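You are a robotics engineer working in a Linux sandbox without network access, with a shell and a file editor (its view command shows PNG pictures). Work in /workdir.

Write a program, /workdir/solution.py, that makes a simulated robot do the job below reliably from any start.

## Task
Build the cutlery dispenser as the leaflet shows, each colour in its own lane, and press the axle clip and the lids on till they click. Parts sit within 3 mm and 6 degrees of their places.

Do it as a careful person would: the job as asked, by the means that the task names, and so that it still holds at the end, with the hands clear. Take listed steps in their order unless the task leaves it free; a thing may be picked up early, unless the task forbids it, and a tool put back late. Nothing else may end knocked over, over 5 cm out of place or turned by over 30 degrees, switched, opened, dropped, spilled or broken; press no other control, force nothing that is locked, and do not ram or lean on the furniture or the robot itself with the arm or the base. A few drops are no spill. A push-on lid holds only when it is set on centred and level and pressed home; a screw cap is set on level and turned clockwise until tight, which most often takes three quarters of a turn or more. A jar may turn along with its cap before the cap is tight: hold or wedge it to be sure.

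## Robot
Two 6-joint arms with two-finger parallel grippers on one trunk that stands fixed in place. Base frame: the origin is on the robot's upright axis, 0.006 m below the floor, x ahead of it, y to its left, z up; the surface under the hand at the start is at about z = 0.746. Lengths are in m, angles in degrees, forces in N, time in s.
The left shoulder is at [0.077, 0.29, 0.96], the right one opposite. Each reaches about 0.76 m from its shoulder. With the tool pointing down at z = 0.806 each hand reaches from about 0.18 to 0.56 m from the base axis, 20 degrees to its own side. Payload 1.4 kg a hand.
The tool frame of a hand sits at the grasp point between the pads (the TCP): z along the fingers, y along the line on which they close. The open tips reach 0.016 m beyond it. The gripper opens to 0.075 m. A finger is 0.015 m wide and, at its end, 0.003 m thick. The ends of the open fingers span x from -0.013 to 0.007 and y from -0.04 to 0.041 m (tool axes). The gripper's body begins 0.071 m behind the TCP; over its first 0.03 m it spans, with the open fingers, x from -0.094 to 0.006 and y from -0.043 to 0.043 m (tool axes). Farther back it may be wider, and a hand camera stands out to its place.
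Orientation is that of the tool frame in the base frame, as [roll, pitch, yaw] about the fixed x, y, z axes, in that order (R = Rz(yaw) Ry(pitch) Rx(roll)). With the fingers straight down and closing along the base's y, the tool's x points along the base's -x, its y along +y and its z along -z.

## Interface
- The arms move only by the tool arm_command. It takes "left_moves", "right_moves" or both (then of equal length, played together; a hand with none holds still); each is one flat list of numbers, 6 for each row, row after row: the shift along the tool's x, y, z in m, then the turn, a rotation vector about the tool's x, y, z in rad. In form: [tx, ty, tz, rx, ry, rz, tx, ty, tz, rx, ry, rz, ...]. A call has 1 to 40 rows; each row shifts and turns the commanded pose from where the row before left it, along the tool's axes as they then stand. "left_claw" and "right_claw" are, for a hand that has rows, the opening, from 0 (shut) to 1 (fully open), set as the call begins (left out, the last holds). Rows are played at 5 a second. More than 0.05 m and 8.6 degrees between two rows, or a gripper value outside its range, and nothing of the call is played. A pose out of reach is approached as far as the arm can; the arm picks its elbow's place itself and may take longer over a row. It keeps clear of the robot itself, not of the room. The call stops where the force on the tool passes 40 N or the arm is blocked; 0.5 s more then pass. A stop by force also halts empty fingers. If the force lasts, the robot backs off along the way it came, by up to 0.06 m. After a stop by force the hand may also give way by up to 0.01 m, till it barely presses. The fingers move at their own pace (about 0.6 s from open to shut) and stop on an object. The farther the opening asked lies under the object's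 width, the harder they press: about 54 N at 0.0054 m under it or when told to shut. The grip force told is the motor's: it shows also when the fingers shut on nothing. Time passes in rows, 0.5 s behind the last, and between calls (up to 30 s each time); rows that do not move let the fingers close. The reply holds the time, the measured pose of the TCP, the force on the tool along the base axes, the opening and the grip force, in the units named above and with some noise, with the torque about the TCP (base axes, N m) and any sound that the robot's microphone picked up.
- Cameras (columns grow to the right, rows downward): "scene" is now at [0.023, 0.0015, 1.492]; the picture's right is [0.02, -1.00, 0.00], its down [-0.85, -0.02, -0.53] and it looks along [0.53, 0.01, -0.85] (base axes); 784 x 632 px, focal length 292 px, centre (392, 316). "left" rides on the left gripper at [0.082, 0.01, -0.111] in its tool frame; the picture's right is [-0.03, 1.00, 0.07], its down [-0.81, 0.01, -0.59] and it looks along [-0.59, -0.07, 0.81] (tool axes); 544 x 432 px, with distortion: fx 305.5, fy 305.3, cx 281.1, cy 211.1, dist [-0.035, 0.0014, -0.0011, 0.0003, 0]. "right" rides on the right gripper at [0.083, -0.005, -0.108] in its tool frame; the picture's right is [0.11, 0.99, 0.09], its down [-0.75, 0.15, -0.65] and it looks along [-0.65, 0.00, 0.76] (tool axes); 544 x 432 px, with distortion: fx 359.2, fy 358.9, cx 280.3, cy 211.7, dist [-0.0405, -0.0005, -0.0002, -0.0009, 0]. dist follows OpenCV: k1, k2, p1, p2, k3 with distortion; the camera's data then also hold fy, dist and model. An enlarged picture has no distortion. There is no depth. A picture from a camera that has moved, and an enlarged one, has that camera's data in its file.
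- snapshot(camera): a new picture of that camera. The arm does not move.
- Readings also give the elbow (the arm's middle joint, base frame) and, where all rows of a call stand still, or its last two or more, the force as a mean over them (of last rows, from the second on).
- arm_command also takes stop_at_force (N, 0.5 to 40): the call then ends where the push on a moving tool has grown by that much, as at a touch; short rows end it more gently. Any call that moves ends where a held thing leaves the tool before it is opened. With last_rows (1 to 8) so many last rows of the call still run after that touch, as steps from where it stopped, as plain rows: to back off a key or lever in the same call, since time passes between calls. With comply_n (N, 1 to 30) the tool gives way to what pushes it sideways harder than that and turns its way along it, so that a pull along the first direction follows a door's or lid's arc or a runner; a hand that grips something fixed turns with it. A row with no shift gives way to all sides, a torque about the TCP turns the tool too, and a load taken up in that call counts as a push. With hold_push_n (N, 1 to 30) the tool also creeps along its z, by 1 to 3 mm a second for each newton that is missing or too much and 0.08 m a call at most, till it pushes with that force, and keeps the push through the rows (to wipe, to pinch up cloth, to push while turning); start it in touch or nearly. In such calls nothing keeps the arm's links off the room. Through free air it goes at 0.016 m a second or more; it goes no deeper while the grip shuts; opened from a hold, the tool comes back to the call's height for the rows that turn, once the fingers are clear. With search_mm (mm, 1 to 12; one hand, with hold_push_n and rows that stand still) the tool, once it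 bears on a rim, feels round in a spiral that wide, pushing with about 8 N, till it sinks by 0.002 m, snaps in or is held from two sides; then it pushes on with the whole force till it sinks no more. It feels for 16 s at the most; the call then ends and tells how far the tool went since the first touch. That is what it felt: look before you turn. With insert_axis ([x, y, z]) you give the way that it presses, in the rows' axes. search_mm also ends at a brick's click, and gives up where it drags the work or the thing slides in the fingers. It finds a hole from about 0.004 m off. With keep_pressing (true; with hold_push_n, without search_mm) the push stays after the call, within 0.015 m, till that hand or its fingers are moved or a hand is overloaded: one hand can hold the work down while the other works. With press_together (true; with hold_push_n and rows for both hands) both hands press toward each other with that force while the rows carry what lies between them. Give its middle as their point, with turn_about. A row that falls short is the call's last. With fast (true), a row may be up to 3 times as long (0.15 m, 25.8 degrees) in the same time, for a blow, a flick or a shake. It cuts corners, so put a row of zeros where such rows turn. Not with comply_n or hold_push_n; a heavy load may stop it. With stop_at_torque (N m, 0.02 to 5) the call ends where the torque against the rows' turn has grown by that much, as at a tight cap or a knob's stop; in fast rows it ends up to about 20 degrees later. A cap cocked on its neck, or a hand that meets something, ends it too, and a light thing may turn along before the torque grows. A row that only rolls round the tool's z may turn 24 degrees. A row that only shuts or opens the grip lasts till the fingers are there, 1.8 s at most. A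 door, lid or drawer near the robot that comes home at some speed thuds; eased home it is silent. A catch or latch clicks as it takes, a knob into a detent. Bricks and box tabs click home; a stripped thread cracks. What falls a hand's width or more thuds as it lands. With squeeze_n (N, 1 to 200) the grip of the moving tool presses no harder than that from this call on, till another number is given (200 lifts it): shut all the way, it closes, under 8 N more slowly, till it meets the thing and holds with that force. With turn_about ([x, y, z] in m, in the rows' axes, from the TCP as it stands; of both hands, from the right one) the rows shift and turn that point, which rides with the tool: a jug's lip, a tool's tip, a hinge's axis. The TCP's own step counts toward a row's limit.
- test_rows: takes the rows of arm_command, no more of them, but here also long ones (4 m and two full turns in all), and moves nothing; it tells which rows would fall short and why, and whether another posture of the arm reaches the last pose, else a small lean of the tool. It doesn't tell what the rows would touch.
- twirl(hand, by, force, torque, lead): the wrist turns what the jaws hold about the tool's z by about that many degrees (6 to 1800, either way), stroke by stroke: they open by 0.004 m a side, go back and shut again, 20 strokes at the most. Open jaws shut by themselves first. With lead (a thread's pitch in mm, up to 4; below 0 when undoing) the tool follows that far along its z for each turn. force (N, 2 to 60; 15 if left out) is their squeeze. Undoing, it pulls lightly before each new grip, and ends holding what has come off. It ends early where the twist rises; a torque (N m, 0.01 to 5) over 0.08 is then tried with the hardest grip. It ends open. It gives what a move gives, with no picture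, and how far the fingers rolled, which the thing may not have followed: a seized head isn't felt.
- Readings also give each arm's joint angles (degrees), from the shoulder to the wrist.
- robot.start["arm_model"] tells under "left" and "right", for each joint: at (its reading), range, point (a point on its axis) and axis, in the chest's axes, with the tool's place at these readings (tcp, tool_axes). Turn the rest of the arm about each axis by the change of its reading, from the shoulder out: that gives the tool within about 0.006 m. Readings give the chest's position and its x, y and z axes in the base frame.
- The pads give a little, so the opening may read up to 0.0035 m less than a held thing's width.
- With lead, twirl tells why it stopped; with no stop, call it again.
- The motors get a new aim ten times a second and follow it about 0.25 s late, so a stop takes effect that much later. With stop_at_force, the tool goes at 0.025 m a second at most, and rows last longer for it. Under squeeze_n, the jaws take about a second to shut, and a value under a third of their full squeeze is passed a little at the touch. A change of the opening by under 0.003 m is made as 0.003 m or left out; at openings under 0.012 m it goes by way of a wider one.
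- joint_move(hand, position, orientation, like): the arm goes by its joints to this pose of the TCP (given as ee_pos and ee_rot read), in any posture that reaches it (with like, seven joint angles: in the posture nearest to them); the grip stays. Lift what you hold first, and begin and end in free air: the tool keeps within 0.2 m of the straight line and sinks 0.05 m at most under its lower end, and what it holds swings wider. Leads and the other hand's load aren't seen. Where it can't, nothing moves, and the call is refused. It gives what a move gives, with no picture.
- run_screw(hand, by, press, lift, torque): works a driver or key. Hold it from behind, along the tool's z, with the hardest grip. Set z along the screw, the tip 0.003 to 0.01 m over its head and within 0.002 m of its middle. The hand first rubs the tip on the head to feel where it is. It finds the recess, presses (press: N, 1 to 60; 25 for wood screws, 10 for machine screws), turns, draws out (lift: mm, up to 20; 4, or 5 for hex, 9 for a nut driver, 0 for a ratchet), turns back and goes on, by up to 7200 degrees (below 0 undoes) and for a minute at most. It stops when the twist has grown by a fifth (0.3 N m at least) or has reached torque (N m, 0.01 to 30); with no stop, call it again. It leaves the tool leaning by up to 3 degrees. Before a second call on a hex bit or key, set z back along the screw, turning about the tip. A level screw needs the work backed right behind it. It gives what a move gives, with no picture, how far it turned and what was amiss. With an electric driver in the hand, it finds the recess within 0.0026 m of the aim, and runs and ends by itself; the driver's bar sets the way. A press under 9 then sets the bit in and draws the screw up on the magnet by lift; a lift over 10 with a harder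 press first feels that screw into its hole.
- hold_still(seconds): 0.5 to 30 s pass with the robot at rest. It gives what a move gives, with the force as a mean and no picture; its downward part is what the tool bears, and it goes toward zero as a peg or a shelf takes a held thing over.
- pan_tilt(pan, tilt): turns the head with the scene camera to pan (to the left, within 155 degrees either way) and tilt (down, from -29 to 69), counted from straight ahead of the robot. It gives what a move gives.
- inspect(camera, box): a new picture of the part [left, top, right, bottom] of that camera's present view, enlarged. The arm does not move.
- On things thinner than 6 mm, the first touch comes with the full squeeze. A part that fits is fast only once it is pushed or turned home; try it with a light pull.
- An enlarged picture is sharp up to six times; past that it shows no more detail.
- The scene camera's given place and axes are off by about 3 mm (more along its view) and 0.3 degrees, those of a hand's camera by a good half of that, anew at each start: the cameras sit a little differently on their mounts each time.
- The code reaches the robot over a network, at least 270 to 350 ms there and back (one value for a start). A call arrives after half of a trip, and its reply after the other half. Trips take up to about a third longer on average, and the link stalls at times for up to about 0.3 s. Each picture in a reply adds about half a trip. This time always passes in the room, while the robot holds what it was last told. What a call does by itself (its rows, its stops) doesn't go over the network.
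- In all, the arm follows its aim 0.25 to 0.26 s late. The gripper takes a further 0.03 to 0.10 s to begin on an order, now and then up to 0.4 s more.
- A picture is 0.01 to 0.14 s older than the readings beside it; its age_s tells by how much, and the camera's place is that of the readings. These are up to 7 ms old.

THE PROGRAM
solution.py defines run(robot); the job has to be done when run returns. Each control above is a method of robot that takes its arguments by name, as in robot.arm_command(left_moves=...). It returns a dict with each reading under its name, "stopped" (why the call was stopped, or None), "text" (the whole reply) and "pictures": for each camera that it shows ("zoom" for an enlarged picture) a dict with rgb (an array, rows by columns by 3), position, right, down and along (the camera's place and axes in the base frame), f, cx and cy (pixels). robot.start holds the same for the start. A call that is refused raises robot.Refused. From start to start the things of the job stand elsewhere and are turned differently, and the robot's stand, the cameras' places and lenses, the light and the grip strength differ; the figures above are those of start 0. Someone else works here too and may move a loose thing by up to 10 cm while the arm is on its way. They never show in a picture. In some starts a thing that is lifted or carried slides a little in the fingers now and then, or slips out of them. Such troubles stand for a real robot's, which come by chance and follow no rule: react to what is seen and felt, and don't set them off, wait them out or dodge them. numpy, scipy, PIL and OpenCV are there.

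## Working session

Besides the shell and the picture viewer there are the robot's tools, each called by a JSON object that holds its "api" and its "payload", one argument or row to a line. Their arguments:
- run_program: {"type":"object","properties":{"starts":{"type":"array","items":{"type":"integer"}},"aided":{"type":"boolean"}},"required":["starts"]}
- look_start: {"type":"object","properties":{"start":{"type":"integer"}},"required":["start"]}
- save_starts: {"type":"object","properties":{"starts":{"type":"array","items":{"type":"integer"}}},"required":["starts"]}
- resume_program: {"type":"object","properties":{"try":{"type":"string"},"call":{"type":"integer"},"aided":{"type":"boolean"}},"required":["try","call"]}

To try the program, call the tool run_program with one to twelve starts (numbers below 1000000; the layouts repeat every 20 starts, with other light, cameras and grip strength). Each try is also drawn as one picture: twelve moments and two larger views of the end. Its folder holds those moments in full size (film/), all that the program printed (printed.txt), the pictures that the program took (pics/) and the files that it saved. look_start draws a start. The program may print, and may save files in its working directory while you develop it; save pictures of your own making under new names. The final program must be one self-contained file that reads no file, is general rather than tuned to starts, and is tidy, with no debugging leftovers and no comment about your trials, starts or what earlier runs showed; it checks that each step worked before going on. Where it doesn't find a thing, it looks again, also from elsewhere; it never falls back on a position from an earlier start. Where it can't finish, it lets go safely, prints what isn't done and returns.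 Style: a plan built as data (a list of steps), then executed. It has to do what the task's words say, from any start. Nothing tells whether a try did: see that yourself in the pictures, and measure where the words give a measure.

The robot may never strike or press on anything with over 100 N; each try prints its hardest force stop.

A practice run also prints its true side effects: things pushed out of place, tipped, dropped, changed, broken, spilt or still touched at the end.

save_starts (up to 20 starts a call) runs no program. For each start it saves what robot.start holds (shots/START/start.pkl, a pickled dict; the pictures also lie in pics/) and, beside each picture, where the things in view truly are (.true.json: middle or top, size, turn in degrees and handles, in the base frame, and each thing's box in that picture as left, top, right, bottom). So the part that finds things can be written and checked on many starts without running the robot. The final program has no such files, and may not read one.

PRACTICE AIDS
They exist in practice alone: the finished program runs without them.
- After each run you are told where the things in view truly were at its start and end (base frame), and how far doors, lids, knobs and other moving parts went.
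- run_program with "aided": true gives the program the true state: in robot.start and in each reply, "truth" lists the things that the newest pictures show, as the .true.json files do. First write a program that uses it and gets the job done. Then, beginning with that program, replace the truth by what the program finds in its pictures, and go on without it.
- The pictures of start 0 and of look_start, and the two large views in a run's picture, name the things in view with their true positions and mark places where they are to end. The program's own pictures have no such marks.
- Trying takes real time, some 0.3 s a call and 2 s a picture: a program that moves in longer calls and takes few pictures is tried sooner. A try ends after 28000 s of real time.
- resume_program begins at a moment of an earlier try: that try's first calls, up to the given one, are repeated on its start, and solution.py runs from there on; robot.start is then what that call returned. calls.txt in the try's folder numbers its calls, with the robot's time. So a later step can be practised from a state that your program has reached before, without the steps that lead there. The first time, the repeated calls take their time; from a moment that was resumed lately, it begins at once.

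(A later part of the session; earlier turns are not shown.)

View /workdir/runs/059_start200/film.png

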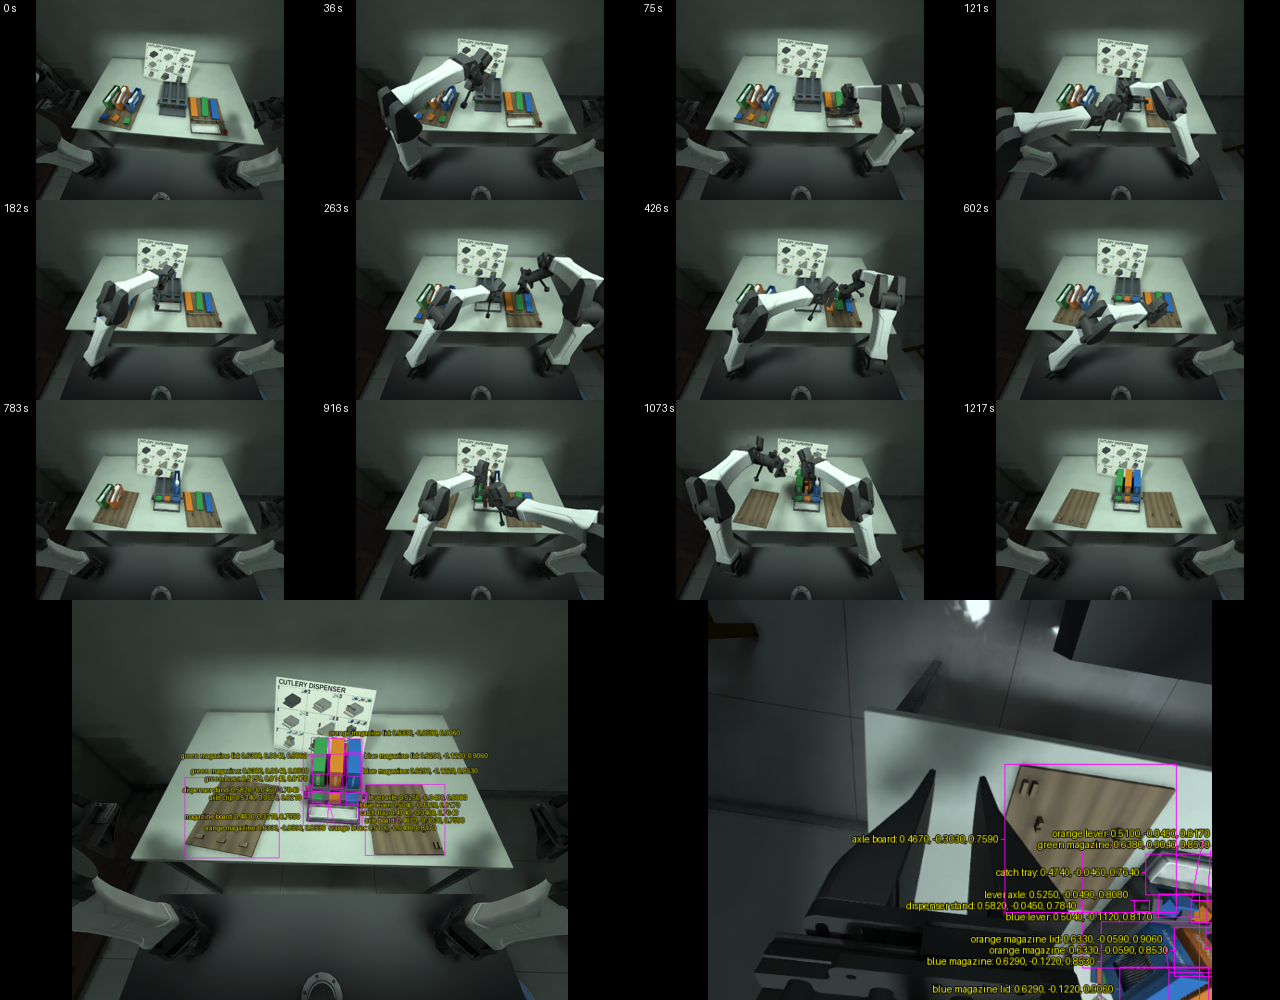

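```bash
cd /workdir && cat src/b_models.py; ls runs/059_start200 runs/059_start200/film
```

```text
# ---------------------------------------------------------------- the kit
# Millimetres at the kit's nominal size. The stand's x runs to its back, from the lever slots' rear wall.

COLOURS = ("green", "orange", "blue")
LANES = (66.1, 0.0, -66.1)
FRONT, SIDE, DECK, TOP = -33.6, 105.0, 56.0, 77.7
BORE_X, BORE_Z = -9.55, 65.0
POCKET_FRONT, POCKET_BACK = 14.9, 192.5
TRAY_X, TRAY_Z = -65.7, 7.2
MAGAZINE_HEIGHT, LID_HEIGHT, LID_SKIRT, CLIP_HEIGHT, AXLE_LENGTH = 109.4, 15.1, 8.0, 42.0, 227.5


def lane_label(lane):
    """The coloured frame on the stand's front that tells a lane's colour."""
    return rectangle([FRONT], (lane - 23.3, lane + 23.3), (30.7, 53.9))


def stand_shape():
    def between_lanes(half):
        borders = [-SIDE] + [lane + sign * half for lane in LANES[::-1] for sign in (-1, 1)] + [SIDE]
        return zip(borders[::2], borders[1::2])

    wide, walls, rim = (-SIDE, SIDE), (DECK, TOP), (TRAY_Z, 12.2)
    boss = [(0, DECK), (0, TOP), (-17.2, TOP), (FRONT, 64.7), (FRONT, DECK)]
    pieces = [box((FRONT, 198), wide, (0, DECK)), box((0, POCKET_FRONT), wide, walls),
              box((POCKET_BACK, 198), wide, walls), box((-25.4, 6.5), (SIDE, 124), (39.4, 55.1)),
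              box((-101.5, FRONT), wide, (0, TRAY_Z)), box((-101.5, -97.8), wide, rim),
              box((-97.8, FRONT), (97, SIDE), rim), box((-97.8, FRONT), (-97, -SIDE), rim)]
    pieces += [box((POCKET_FRONT, POCKET_BACK), y, walls) for y in between_lanes(22.8)]
    pieces += [prism(boss, y) for y in between_lanes(20.6)]
    pieces += [box((FRONT, -18.9), (lane - 20.6, lane + 20.6), (DECK, 64.5)) for lane in LANES]
    return Shape(pieces, [lane_label(lane) for lane in LANES] + [ring(3.4, y, BORE_X, BORE_Z) for y in wide])


def lever_shape():
    wide = (-20, 20)
    hub = prism(rounded(8.7, 8.7, 3.2, 0)[:, :2], wide)
    return Shape([hub, box((-37.3, -8), wide, (0.2, 6.6)), box((-42.5, -37.3), wide, (0.2, 25))], spacing=1)


def magazine_shape():
    body = np.vstack([level(85.4, 19.6, 0), level(87.7, 21.9, 3), level(87.7, 21.9, MAGAZINE_HEIGHT)])
    windows = [rectangle((-49.7, 49.7), [y], (31.5, 88.1)) for y in (-21.9, 21.9)]
    return Shape([body], [level(86, 20.2, MAGAZINE_HEIGHT)] + windows)


def clip_shape():
    thick = (-2.9, 2.9)
    prong = np.array([(2.5, 12.8), (10.55, 12.8), (9.1, 0), (3.8, 0), (2.5, 1.4)])
    flank = np.array([(10.55, 12.8), (10.9, 16), (10.9, CLIP_HEIGHT)])
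    profiles = prong, prong * [-1, 1], [*flank, *flank * [-1, 1]]
    return Shape([prism(profile, thick) for profile in profiles], spacing=1)


SHAPES = {
    "stand": stand_shape(),
    "lever": lever_shape(),
    "magazine": magazine_shape(),
    "lid": Shape([box((-90.7, 90.7), (-24.8, 24.8), (0, LID_HEIGHT))], spacing=1.5),
    "tray": Shape([np.vstack([rounded(27.9, 94.1, 3.3, 0), rounded(28.9, 95.1, 3.3, 22)])], spacing=1.5),
    "axle": Shape([rod((-16, 8.7), (0, 8.7)), rod((0, 3), (211, 3)), rod((211, 2), (220, 2)),
                   rod((220, 3), (223.5, 3), (AXLE_LENGTH, 1.2))], spacing=1),
    "clip": clip_shape(),
}

# How high each kind's origin lies over the table as the kit is laid out.
LAID_OUT = {"stand": 0, "lever": 17.2, "magazine": 7.8, "lid": 8.0, "tray": 8.0, "axle": 24.8, "clip": 7.9}

# The ways in which each kind can lie by itself.
FACES = {
    "stand": [],
    "tray": [pose(), spin(y=90)],
    "lever": [spin(y=-13), spin(y=159), spin(x=90), spin(x=-90), spin(y=-90)],
    "axle": [spin(x=-1.5)],
    "clip": [pose(), spin(x=-90), spin(y=90)],
    "magazine": [pose(), spin(x=90), spin(y=90)],
    "lid": [pose(), spin(x=90)],
}

# The rests that stay on the boards when a part is taken.
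RESTS = {
    "lever": Shape([box((-42, -24), (-17, 17), (-9, 0.2))]),
    "axle": Shape([box((-12, 12), (y - 6, y + 6), (-17, 5)) for y in (40, 182)]),
    "clip": Shape([box((-13, 13), (sign * 3.3, sign * 13), (0, 14)) for sign in (-1, 1)]),
}


@dataclass(frozen=True)
class Part:
    kind: str
    colour: str = "plain"

    def __str__(self):
        return f"{self.colour} {self.kind}" if self.colour in COLOURS else self.kind

    @property
    def shape(self):
        return SHAPES[self.kind]


STAND, TRAY, AXLE, CLIP = Part("stand"), Part("tray"), Part("axle"), Part("clip", "red")
LEVERS, MAGAZINES, LIDS = ([Part(kind, colour) for colour in COLOURS] for kind in ("lever", "magazine", "lid"))
AXLE_HEAD = AXLE.shape.pieces[0].mean(0)
KIT = [STAND, *LIDS, *MAGAZINES, *LEVERS, TRAY, AXLE, CLIP]


# ---------------------------------------------------------------- the robot's body

SIDES = ("left", "right")
JOINTS = [0, 1, 3, 4, 5, 6]
FULL_OPENING, FULL_SQUEEZE = 0.075, 200
FINGER_CORNER = np.array([5.6, 0, 16]) * MM
FINGER_SECTIONS = (  # z, x from and to, inner and outer face
    (16, -4, 5.6, 0, 2.8), (7.1, -13.6, 5.9, 0.1, 4.2), (-10.5, -28.7, 5.9, 0.8, 7.5), (-64.4, -78.4, 6.7, 4.5, 28.9))


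def other(side):
    return SIDES[1 - SIDES.index(side)]


def inward(side):
    """The sign of a turn, or of a step along y, toward the other hand."""
    return -1 if side == "left" else 1


def finger_shape(sign):
    sections = [box((x0, x1), (sign * inner, sign * outer), [z]) for z, x0, x1, inner, outer in FINGER_SECTIONS]
    return Shape([np.vstack(pair) for pair in zip(sections, sections[1:])], spacing=1)


FINGERS = {sign: finger_shape(sign) for sign in (1, -1)}
PALM = Shape([box((-94, 8), (-52, 52), (-103, -62)), box((-76, -12), (-32, 32), (-200, -103)),
              prism([(-12, -108), (-12, -140), (85, -130), (85, -112)], (-8, 8))], spacing=6)
RAIL = Solid([box((-94, 9), (-75, 75), (-100, -58))])
CAMERA_CASE = Shape([box((-14, 14), (-13, 13), (-24, 1))], spacing=6)
PEDESTAL = Shape([box((-100, 178), (-450, 450), (500, 856)), box((-100, 50), (-50, 50), (850, 1500))]
                 + [box((0, 122), (y - 55, y + 55), (850, 1010)) for y in (-300, 300)], spacing=12)
LIMBS = {  # by joint, from that joint's point in the home posture
    1: Shape([box((-40, 40), (-48, 48), (-40, 305))], spacing=9),
    2: Shape([box((-40, 280), (-42, 42), (20, 98))], spacing=9),
    3: Shape([box((-35, 100), (-36, 36), (-108, 35))], spacing=9),
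}


def hand_at(position, yaw=0.0, tilt=0.0):
    """A tool frame with the fingers down, tilted outward and then turned about the upright."""
    return shift(*position) @ spin(z=yaw) @ spin(y=180 - tilt)


class Chain:
    """An arm's geometry: a swivel, three parallel hinges, a side hinge and a roll."""

    HOME = np.radians([0, 0, 90, 90, 90, 0])
    STRAIGHT_ELBOW = 20 * DEG

    def __init__(self, model, chest):
        self.limits = np.radians(model["range"])[JOINTS]
        self.limits[2, 0] = self.STRAIGHT_ELBOW
        self.axes = unit(np.array(model["axis"])[JOINTS])
        self.points = np.array(model["point"])[JOINTS] + chest
        homing = self.links(2 * self.HOME - np.radians(model["at"])[JOINTS])
        self.axes, self.points = self._hinges(homing)
        self.home_tool = homing[-1] @ from_axes(model["tool_axes"], np.add(model["tcp"], chest))

    def _hinges(self, links):
        return (np.einsum("nij,nj->ni", links[:, :3, :3], self.axes),
                np.einsum("nij,nj->ni", links[:, :3, :3], self.points) + links[:, :3, 3])

    def links(self, angles):
        """How each link has moved from the home posture, for one posture or many."""
        vectors = (angles - self.HOME)[..., None] * self.axes
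        moves = np.tile(np.eye(4), vectors.shape[:-1] + (1, 1))
        moves[..., :3, :3] = Rotation.from_rotvec(vectors.reshape(-1, 3)).as_matrix().reshape(vectors.shape + (3,))
        moves[..., :3, 3] = self.points - np.einsum("...nij,nj->...ni", moves[..., :3, :3], self.points)
        for joint in range(1, 6):
            moves[..., joint, :, :] = moves[..., joint - 1, :, :] @ moves[..., joint, :, :]
        return moves

    def tool(self, angles):
        return self.links(angles)[..., -1, :, :] @ self.home_tool

    def screws(self, angles):
        """Columns: the tool's motion in the base frame for each joint."""
        axes, points = self._hinges(self.links(angles))
        return np.vstack([np.cross(points, axes).T, axes.T])

    def solve(self, frames):
        """The posture for one tool frame or many; not a number where it is too far."""
        def lean(vector):
            return math.atan2(vector[0], vector[2])

        swivel, shoulder, elbow, wrist, knuckle, _ = self.points
        upper, fore, drop = elbow - shoulder, wrist - elbow, wrist[2] - knuckle[2]
        moves = frames @ inverse(self.home_tool)
        centre = moves[..., :3, :3] @ (wrist - drop * UP) + moves[..., :3, 3] - swivel
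        bearing = np.arctan2(centre[..., 1], centre[..., 0])
        rest = Rotation.from_rotvec(-bearing[..., None] * UP).as_matrix() @ moves[..., :3, :3]
        pitch = np.arctan2(rest[..., 0, 2], rest[..., 2, 2])
        out = np.hypot(centre[..., 0], centre[..., 1]) + drop * np.sin(pitch) - (shoulder - swivel)[0]
        high = centre[..., 2] + drop * np.cos(pitch) - (shoulder - swivel)[2]
        a, b = np.linalg.norm(upper), np.linalg.norm(fore)
        cosine = (out ** 2 + high ** 2 - a * a - b * b) / (2 * a * b)
        bend = np.arccos(np.where(np.abs(cosine) < 1, cosine, np.nan))
        lift = np.arctan2(out, high) - np.arctan2(b * np.sin(bend), a + b * cosine) - lean(upper)
        bend = bend + lean(upper) - lean(fore)
        turns = np.stack([bearing, lift, bend, pitch - lift - bend, -np.arcsin(np.clip(rest[..., 1, 2], -1, 1)),
                          np.arctan2(rest[..., 1, 0], rest[..., 1, 1])], axis=-1)
        return self.HOME + turns * np.sign(self.axes.sum(1))

    def slack(self, angles):
        """How many degrees each posture keeps from the joints' limits."""
        room = np.minimum(angles - self.limits[:, 0], self.limits[:, 1] - angles).min(-1) / DEG
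        return np.nan_to_num(room, nan=-90.0)
runs/059_start200:
calls.txt
film
film.png
pics
printed.txt
solution.py

runs/059_start200/film:
00_0s.png
01_36s.png
02_75s.png
03_121s.png
04_182s.png
05_263s.png
06_426s.png
07_602s.png
08_783s.png
09_916s.png
10_1073s.png
11_1217s.png
```

{"api": "run_program", "payload": {
  "starts": [208,209,210,211,212,213,214,215]
}}

```text
start 208: the program ran to its end; ended at 1234 s after 676 calls; force stops 0; side effects: none; picture: runs/060_start208/film.png
truly, at the start (base frame, m): dispenser stand middle [0.56, -0.012, 0.783], turned -96.0 degrees; catch tray middle [0.37, -0.242, 0.764], turned 87.0 degrees; green lever middle [0.41, 0.348, 0.771], turned -90.0 degrees; green magazine middle [0.591, 0.219, 0.807], turned 94.0 degrees; orange lever middle [0.432, 0.272, 0.771], turned -69.0 degrees; orange magazine middle [0.602, 0.388, 0.807], turned -69.0 degrees; blue lever middle [0.429, 0.184, 0.771], turned -79.0 degrees; blue magazine middle [0.605, 0.308, 0.807], turned -83.0 degrees; lever axle middle [0.43, -0.273, 0.77], turned 177.0 degrees; green magazine lid middle [0.565, -0.21, 0.761], turned 82.0 degrees; orange magazine lid middle [0.556, -0.361, 0.761], turned 86.0 degrees; blue magazine lid middle [0.542, -0.29, 0.761], turned -92.0 degrees; axle clip middle [0.359, -0.349, 0.773], turned 91.0 degrees; axle board middle [0.491, -0.276, 0.758], turned -93.0 degrees; magazine board middle [0.534, 0.298, 0.754], turned -84.0 degrees
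truly, at the end (base frame, m): dispenser stand middle [0.561, -0.007, 0.783], turned -97.0 degrees; catch tray middle [0.452, -0.005, 0.763], turned -97.0 degrees; green lever middle [0.496, 0.054, 0.816], turned -97.0 degrees; green magazine middle [0.619, 0.039, 0.852], turned 83.0 degrees; orange lever middle [0.489, -0.008, 0.816], turned -97.0 degrees; orange magazine middle [0.612, -0.024, 0.852], turned -97.0 degrees; blue lever middle [0.481, -0.071, 0.816], turned -97.0 degrees; blue magazine middle [0.605, -0.085, 0.852], turned -97.0 degrees; lever axle middle [0.505, -0.01, 0.807], turned 173.0 degrees; green magazine lid middle [0.619, 0.039, 0.905], turned -97.0 degrees; orange magazine lid middle [0.612, -0.024, 0.905], turned 83.0 degrees; blue magazine lid middle [0.605, -0.085, 0.905], turned -97.0 degrees; axle clip middle [0.517, 0.094, 0.819], turned 83.0 degrees; axle board middle [0.491, -0.276, 0.758], turned -93.0 degrees
The dispenser is built.

start 209: the program ran to its end; ended at 1392 s after 750 calls; force stops 0; side effects: none; picture: runs/060_start209/film.png
truly, at the start (base frame, m): dispenser stand middle [0.576, 0.054, 0.791], turned -100.0 degrees; catch tray middle [0.36, -0.279, 0.77], turned 102.0 degrees; green lever middle [0.424, 0.333, 0.776], turned -94.0 degrees; green magazine middle [0.578, 0.418, 0.817], turned -99.0 degrees; orange lever middle [0.419, 0.262, 0.776], turned -72.0 degrees; orange magazine middle [0.567, 0.249, 0.817], turned 94.0 degrees; blue lever middle [0.408, 0.409, 0.776], turned -93.0 degrees; blue magazine middle [0.581, 0.333, 0.817], turned 89.0 degrees; lever axle middle [0.435, -0.291, 0.776], turned -170.0 degrees; green magazine lid middle [0.539, -0.18, 0.766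], turned 96.0 degrees; orange magazine lid middle [0.577, -0.359, 0.766], turned 99.0 degrees; blue magazine lid middle [0.565, -0.28, 0.766], turned 95.0 degrees; axle clip middle [0.387, -0.415, 0.78], turned -80.0 degrees; axle board middle [0.502, -0.279, 0.763], turned -80.0 degrees; magazine board middle [0.52, 0.334, 0.757], turned -91.0 degrees
truly, at the end (base frame, m): dispenser stand middle [0.576, 0.054, 0.791], turned -100.0 degrees; catch tray middle [0.454, 0.065, 0.768], turned -100.0 degrees; green lever middle [0.507, 0.128, 0.828], turned -100.0 degrees; green magazine middle [0.646, 0.103, 0.869], turned -100.0 degrees; orange lever middle [0.495, 0.058, 0.828], turned -100.0 degrees; orange magazine middle [0.633, 0.034, 0.869], turned 80.0 degrees; blue lever middle [0.483, -0.013, 0.828], turned -100.0 degrees; blue magazine middle [0.621, -0.037, 0.869], turned 80.0 degrees; lever axle middle [0.513, 0.054, 0.818], turned 170.0 degrees; green magazine lid middle [0.646, 0.103, 0.928], turned -100.0 degrees; orange magazine lid middle [0.633, 0.034, 0.928], turned -100.0 degrees; blue magazine lid middle [0.621, -0.037, 0.928], turned 80.0 degrees; axle clip middle [0.533, 0.171, 0.832], turned -100.0 degrees; magazine board middle [0.52, 0.334, 0.757], turned -91.0 degrees; axle board middle [0.502, -0.279, 0.763], turned -80.0 degrees
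press on the orange lid: the right arm was stopped: stopped in row 5 (right hand): the held thing left the tool; the commanded pose is now the measured one
press on the blue lid: the right arm was stopped: stopped in row 7 (right hand): the held thing left the tool; the commanded pose is now the measured one
press on the blue lid: the blue lid is not where it was
The dispenser is built.

start 210: the program ran to its end; ended at 1271 s after 687 calls; force stops 0; side effects: none; picture: runs/060_start210/film.png
truly, at the start (base frame, m): dispenser stand middle [0.601, 0.034, 0.785], turned -96.0 degrees; catch tray middle [0.341, -0.248, 0.766], turned 86.0 degrees; green lever middle [0.406, 0.406, 0.773], turned -89.0 degrees; green magazine middle [0.602, 0.337, 0.81], turned 83.0 degrees; orange lever middle [0.414, 0.303, 0.773], turned -94.0 degrees; orange magazine middle [0.6, 0.243, 0.81], turned -86.0 degrees; blue lever middle [0.416, 0.247, 0.773], turned -94.0 degrees; blue magazine middle [0.598, 0.395, 0.81], turned 83.0 degrees; lever axle middle [0.404, -0.278, 0.772], turned 178.0 degrees; green magazine lid middle [0.517, -0.286, 0.763], turned -103.0 degrees; orange magazine lid middle [0.528, -0.215, 0.763], turned -104.0 degrees; blue magazine lid middle [0.516, -0.369, 0.763], turned 90.0 degrees; axle clip middle [0.331, -0.361, 0.776], turned 91.0 degrees; axle board middle [0.467, -0.28, 0.76], turned -92.0 degrees; magazine board middle [0.53, 0.321, 0.756], turned -86.0 degrees
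truly, at the end (base frame, m): dispenser stand middle [0.601, 0.04, 0.785], turned -97.0 degrees; catch tray middle [0.489, 0.045, 0.765], turned 83.0 degrees; green lever middle [0.535, 0.104, 0.82], turned -97.0 degrees; green magazine middle [0.662, 0.089, 0.857], turned 83.0 degrees; orange lever middle [0.527, 0.039, 0.82], turned -97.0 degrees; orange magazine middle [0.655, 0.023, 0.857], turned -97.0 degrees; blue lever middle [0.519, -0.026, 0.82], turned -97.0 degrees; blue magazine middle [0.647, -0.041, 0.857], turned 83.0 degrees; lever axle middle [0.543, 0.038, 0.811], turned -7.0 degrees; green magazine lid middle [0.662, 0.089, 0.912], turned 83.0 degrees; orange magazine lid middle [0.655, 0.023, 0.912], turned -97.0 degrees; blue magazine lid middle [0.647, -0.041, 0.912], turned 83.0 degrees; axle clip middle [0.557, 0.145, 0.824], turned 83.0 degrees; axle board middle [0.467, -0.28, 0.76], turned -92.0 degrees; magazine board middle [0.531, 0.32, 0.756], turned -86.0 degrees
The dispenser is built.

start 211: the program ran to its end; ended at 1178 s after 624 calls; force stops 0; side effects: none; picture: runs/060_start211/film.png
truly, at the start (base frame, m): dispenser stand middle [0.545, 0.01, 0.781], turned -96.0 degrees; catch tray middle [0.409, -0.197, 0.763], turned 65.0 degrees; green lever middle [0.415, 0.21, 0.769], turned -83.0 degrees; green magazine middle [0.562, 0.401, 0.805], turned -89.0 degrees; orange lever middle [0.372, 0.359, 0.769], turned -76.0 degrees; orange magazine middle [0.589, 0.32, 0.805], turned -92.0 degrees; blue lever middle [0.385, 0.287, 0.769], turned -76.0 degrees; blue magazine middle [0.589, 0.233, 0.805], turned 93.0 degrees; lever axle middle [0.453, -0.247, 0.769], turned 155.0 degrees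; green magazine lid middle [0.567, -0.302, 0.76], turned 69.0 degrees; orange magazine lid middle [0.534, -0.36, 0.76], turned 68.0 degrees; blue magazine lid middle [0.586, -0.223, 0.76], turned -119.0 degrees; axle clip middle [0.356, -0.31, 0.772], turned -116.0 degrees; magazine board middle [0.508, 0.306, 0.753], turned -76.0 degrees; axle board middle [0.507, -0.272, 0.757], turned -115.0 degrees
truly, at the end (base frame, m): dispenser stand middle [0.545, 0.01, 0.781], turned -96.0 degrees; catch tray middle [0.44, 0.014, 0.762], turned 84.0 degrees; green lever middle [0.481, 0.071, 0.814], turned -95.0 degrees; green magazine middle [0.603, 0.057, 0.85], turned -96.0 degrees; orange lever middle [0.474, 0.009, 0.814], turned -96.0 degrees; orange magazine middle [0.596, -0.004, 0.85], turned -96.0 degrees; blue lever middle [0.467, -0.053, 0.814], turned -96.0 degrees; blue magazine middle [0.589, -0.066, 0.85], turned 84.0 degrees; lever axle middle [0.49, 0.007, 0.806], turned 174.0 degrees; green magazine lid middle [0.603, 0.057, 0.901], turned -96.0 degrees; orange magazine lid middle [0.596, -0.004, 0.901], turned 84.0 degrees; blue magazine lid middle [0.589, -0.066, 0.901], turned -96.0 degrees; axle clip middle [0.501, 0.11, 0.818], turned -97.0 degrees; magazine board middle [0.509, 0.307, 0.753], turned -76.0 degrees
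The dispenser is built.

start 212: the program ran to its end; ended at 1289 s after 682 calls; force stops 0; side effects: none; picture: runs/060_start212/film.png
truly, at the start (base frame, m): dispenser stand middle [0.54, 0.071, 0.781], turned -77.0 degrees; catch tray middle [0.376, -0.207, 0.761], turned 88.0 degrees; green lever middle [0.363, 0.379, 0.767], turned -96.0 degrees; green magazine middle [0.545, 0.349, 0.806], turned 95.0 degrees; orange lever middle [0.375, 0.275, 0.767], turned -76.0 degrees; orange magazine middle [0.536, 0.436, 0.806], turned 97.0 degrees; blue lever middle [0.378, 0.448, 0.767], turned -102.0 degrees; blue magazine middle [0.538, 0.283, 0.806], turned -84.0 degrees; lever axle middle [0.441, -0.238, 0.767], turned 178.0 degrees; green magazine lid middle [0.574, -0.337, 0.758], turned -91.0 degrees; orange magazine lid middle [0.56, -0.156, 0.758], turned -101.0 degrees; blue magazine lid middle [0.556, -0.235, 0.758], turned 78.0 degrees; axle clip middle [0.371, -0.343, 0.772], turned 88.0 degrees; magazine board middle [0.486, 0.362, 0.75], turned -93.0 degrees; axle board middle [0.505, -0.24, 0.755], turned -92.0 degrees
truly, at the end (base frame, m): dispenser stand middle [0.54, 0.072, 0.781], turned -77.0 degrees; catch tray middle [0.43, 0.036, 0.76], turned -77.0 degrees; green lever middle [0.453, 0.11, 0.817], turned -76.0 degrees; green magazine middle [0.583, 0.141, 0.855], turned 103.0 degrees; orange lever middle [0.468, 0.045, 0.817], turned -76.0 degrees; orange magazine middle [0.598, 0.075, 0.855], turned 103.0 degrees; blue lever middle [0.483, -0.021, 0.817], turned -77.0 degrees; blue magazine middle [0.613, 0.01, 0.855], turned -77.0 degrees; lever axle middle [0.485, 0.05, 0.808], turned -167.0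 degrees; green magazine lid middle [0.583, 0.141, 0.912], turned 103.0 degrees; orange magazine lid middle [0.598, 0.075, 0.912], turned -77.0 degrees; blue magazine lid middle [0.613, 0.01, 0.912], turned 103.0 degrees; axle clip middle [0.459, 0.158, 0.821], turned 103.0 degrees; magazine board middle [0.487, 0.365, 0.75], turned -94.0 degrees
The dispenser is built.

start 213: the program ran to its end; ended at 1352 s after 733 calls; force stops 0; side effects: none; picture: runs/060_start213/film.png
truly, at the start (base frame, m): dispenser stand middle [0.606, 0.053, 0.78], turned -92.0 degrees; catch tray middle [0.344, -0.208, 0.76], turned 91.0 degrees; green lever middle [0.389, 0.321, 0.765], turned -111.0 degrees; green magazine middle [0.541, 0.229, 0.804], turned -100.0 degrees; orange lever middle [0.377, 0.246, 0.765], turned -111.0 degrees; orange magazine middle [0.562, 0.295, 0.804], turned -108.0 degrees; blue lever middle [0.43, 0.4, 0.765], turned -89.0 degrees; blue magazine middle [0.571, 0.394, 0.804], turned -98.0 degrees; lever axle middle [0.41, -0.236, 0.766], turned -179.0 degrees; green magazine lid middle [0.549, -0.151, 0.757], turned 89.0 degrees; orange magazine lid middle [0.547, -0.327, 0.757], turned 84.0 degrees; blue magazine lid middle [0.545, -0.225, 0.757], turned 89.0 degrees; axle clip middle [0.33, -0.344, 0.77], turned 93.0 degrees; axle board middle [0.475, -0.235, 0.754], turned -89.0 degrees; magazine board middle [0.506, 0.319, 0.748], turned -99.0 degrees
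truly, at the end (base frame, m): dispenser stand middle [0.606, 0.053, 0.78], turned -92.0 degrees; catch tray middle [0.49, 0.049, 0.759], turned 88.0 degrees; green lever middle [0.531, 0.113, 0.815], turned -92.0 degrees; green magazine middle [0.665, 0.109, 0.854], turned -92.0 degrees; orange lever middle [0.529, 0.047, 0.815], turned -92.0 degrees; orange magazine middle [0.663, 0.042, 0.854], turned -92.0 degrees; blue lever middle [0.527, -0.021, 0.815], turned -92.0 degrees; blue magazine middle [0.66, -0.025, 0.854], turned -92.0 degrees; lever axle middle [0.546, 0.046, 0.806], turned 178.0 degrees; green magazine lid middle [0.665, 0.109, 0.91], turned 88.0 degrees; orange magazine lid middle [0.663, 0.042, 0.91], turned -92.0 degrees; blue magazine lid middle [0.66, -0.025, 0.91], turned 88.0 degrees; axle clip middle [0.55, 0.158, 0.819], turned 88.0 degrees; magazine board middle [0.507, 0.318, 0.748], turned -99.0 degrees
put in the orange lever: the orange lever is not where it was
The dispenser is built.

start 214: the program ran to its end; ended at 1318 s after 692 calls; force stops 0; side effects: none; picture: runs/060_start214/film.png
truly, at the start (base frame, m): dispenser stand middle [0.528, -0.128, 0.788], turned -99.0 degrees; catch tray middle [0.375, -0.356, 0.767], turned 78.0 degrees; green lever middle [0.391, 0.256, 0.772], turned -112.0 degrees; green magazine middle [0.541, 0.177, 0.814], turned 82.0 degrees; orange lever middle [0.393, 0.184, 0.772], turned -107.0 degrees; orange magazine middle [0.55, 0.087, 0.814], turned -91.0 degrees; blue lever middle [0.387, 0.098, 0.772], turned -89.0 degrees; blue magazine middle [0.538, 0.253, 0.814], turned 73.0 degrees; lever axle middle [0.426, -0.392, 0.774], turned 171.0 degrees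; green magazine lid middle [0.549, -0.42, 0.764], turned -101.0 degrees; orange magazine lid middle [0.587, -0.312, 0.764], turned 82.0 degrees; blue magazine lid middle [0.54, -0.512, 0.764], turned 80.0 degrees; axle clip middle [0.356, -0.474, 0.778], turned 71.0 degrees; magazine board middle [0.493, 0.192, 0.754], turned -92.0 degrees; axle board middle [0.494, -0.402, 0.761], turned -99.0 degrees
truly, at the end (base frame, m): dispenser stand middle [0.528, -0.128, 0.788], turned -100.0 degrees; catch tray middle [0.406, -0.118, 0.766], turned 81.0 degrees; green lever middle [0.458, -0.055, 0.825], turned -100.0 degrees; green magazine middle [0.597, -0.079, 0.866], turned 80.0 degrees; orange lever middle [0.447, -0.124, 0.825], turned -99.0 degrees; orange magazine middle [0.585, -0.148, 0.866], turned -100.0 degrees; blue lever middle [0.435, -0.195, 0.825], turned -99.0 degrees; blue magazine middle [0.574, -0.219, 0.866], turned -100.0 degrees; lever axle middle [0.465, -0.128, 0.816], turned 170.0 degrees; green magazine lid middle [0.597, -0.079, 0.926], turned -100.0 degrees; orange magazine lid middle [0.585, -0.148, 0.926], turned -99.0 degrees; blue magazine lid middle [0.574, -0.219, 0.926], turned 80.0 degrees; axle clip middle [0.484, -0.011, 0.83], turned 80.0 degrees; axle board middle [0.494, -0.402, 0.761], turned -99.0 degrees
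The dispenser is built.

start 215: the program ran to its end; ended at 1251 s after 666 calls; force stops 0; side effects: none; picture: runs/060_start215/film.png
truly, at the start (base frame, m): dispenser stand middle [0.608, -0.041, 0.789], turned -86.0 degrees; catch tray middle [0.402, -0.328, 0.769], turned 92.0 degrees; green lever middle [0.461, 0.439, 0.774], turned -102.0 degrees; green magazine middle [0.57, 0.293, 0.812], turned 73.0 degrees; orange lever middle [0.426, 0.355, 0.774], turned -98.0 degrees; orange magazine middle [0.598, 0.36, 0.812], turned 82.0 degrees; blue lever middle [0.403, 0.269, 0.774], turned -95.0 degrees; blue magazine middle [0.554, 0.196, 0.812], turned 68.0 degrees; lever axle middle [0.468, -0.354, 0.775], turned -178.0 degrees; green magazine lid middle [0.581, -0.276, 0.766], turned 93.0 degrees; orange magazine lid middle [0.589, -0.43, 0.766], turned 81.0 degrees; blue magazine lid middle [0.58, -0.353, 0.766], turned 90.0 degrees; axle clip middle [0.399, -0.461, 0.779], turned 95.0 degrees; magazine board middle [0.531, 0.303, 0.758], turned -109.0 degrees; axle board middle [0.531, -0.35, 0.763], turned -88.0 degrees
truly, at the end (base frame, m): dispenser stand middle [0.608, -0.04, 0.789], turned -86.0 degrees; catch tray middle [0.496, -0.056, 0.768], turned -86.0 degrees; green lever middle [0.53, 0.011, 0.823], turned -86.0 degrees; green magazine middle [0.659, 0.02, 0.861], turned 94.0 degrees; orange lever middle [0.534, -0.054, 0.823], turned -86.0 degrees; orange magazine middle [0.663, -0.045, 0.861], turned -86.0 degrees; blue lever middle [0.538, -0.12, 0.823], turned -86.0 degrees; blue magazine middle [0.668, -0.111, 0.861], turned -86.0 degrees; lever axle middle [0.551, -0.052, 0.814], turned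 4.0 degrees; green magazine lid middle [0.659, 0.02, 0.916], turned 94.0 degrees; orange magazine lid middle [0.663, -0.045, 0.916], turned 94.0 degrees; blue magazine lid middle [0.668, -0.111, 0.916], turned 94.0 degrees; axle clip middle [0.543, 0.057, 0.827], turned 94.0 degrees; axle board middle [0.525, -0.348, 0.763], turned -88.0 degrees; magazine board middle [0.533, 0.304, 0.758], turned -110.0 degrees
truly, parts that move: brown carton left bottom flap turns from 90 (shut) to 0 (open) degrees: 0 at the start, 0 to 0 on the way, 0 at the end; brown carton front bottom flap turns from 90 (shut) to 0 (open) degrees: 0 at the start, 0 to 0 on the way, 0 at the end; brown carton back bottom flap turns from 90 (shut) to 0 (open) degrees: 0 at the start, 0 to 0 on the way, 0 at the end; brown carton left wall turns from 90 (shut) to 0 (open) degrees: 2 at the start, 2 to 2 on the way, 2 at the end
The dispenser is built.
```

```bash
cd /workdir && cp solution.py tmp/solution059.py; head -5 runs/059_start200/calls.txt | cut -c1-250; for d in runs/059_* runs/060_*; do echo $d $(grep -ci "click\|snap" $d/calls.txt); done
```

```text
1 1.1 s joint_move
2 2.3 s joint_move
3 3.7 s pan_tilt
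4 4.0 s snapshot
5 4.5 s inspect
runs/059_start200 180
runs/059_start201 197
runs/059_start202 220
runs/059_start203 191
runs/059_start204 187
runs/059_start205 205
runs/059_start206 194
runs/059_start207 195
runs/060_start208 190
runs/060_start209 203
runs/060_start210 187
runs/060_start211 175
runs/060_start212 205
runs/060_start213 196
runs/060_start214 191
runs/060_start215 192
```

```bash
cd /workdir && python3 - <<'E'
from PIL import Image, ImageDraw
import glob
ds=sorted(glob.glob('runs/059_*')+glob.glob('runs/060_*'))
tiles=[]
for d in ds:
    f=sorted(glob.glob(d+'/film/*.png'))[-1]
    im=Image.open(f).convert('RGB'); w,h=im.size
    im=im.crop((int(w*.33),int(h*.17),int(w*.69),int(h*.66))).resize((340,370),Image.LANCZOS)
    ImageDraw.Draw(im).text((4,4),d[-3:],fill=(255,255,0)); tiles.append(im)
m=Image.new('RGB',(340*4,370*4))
for i,t in enumerate(tiles): m.paste(t,(340*(i%4),370*(i//4)))
m.save('tmp/ends.jpg',quality=90)
E
```

```text
(no output)
```

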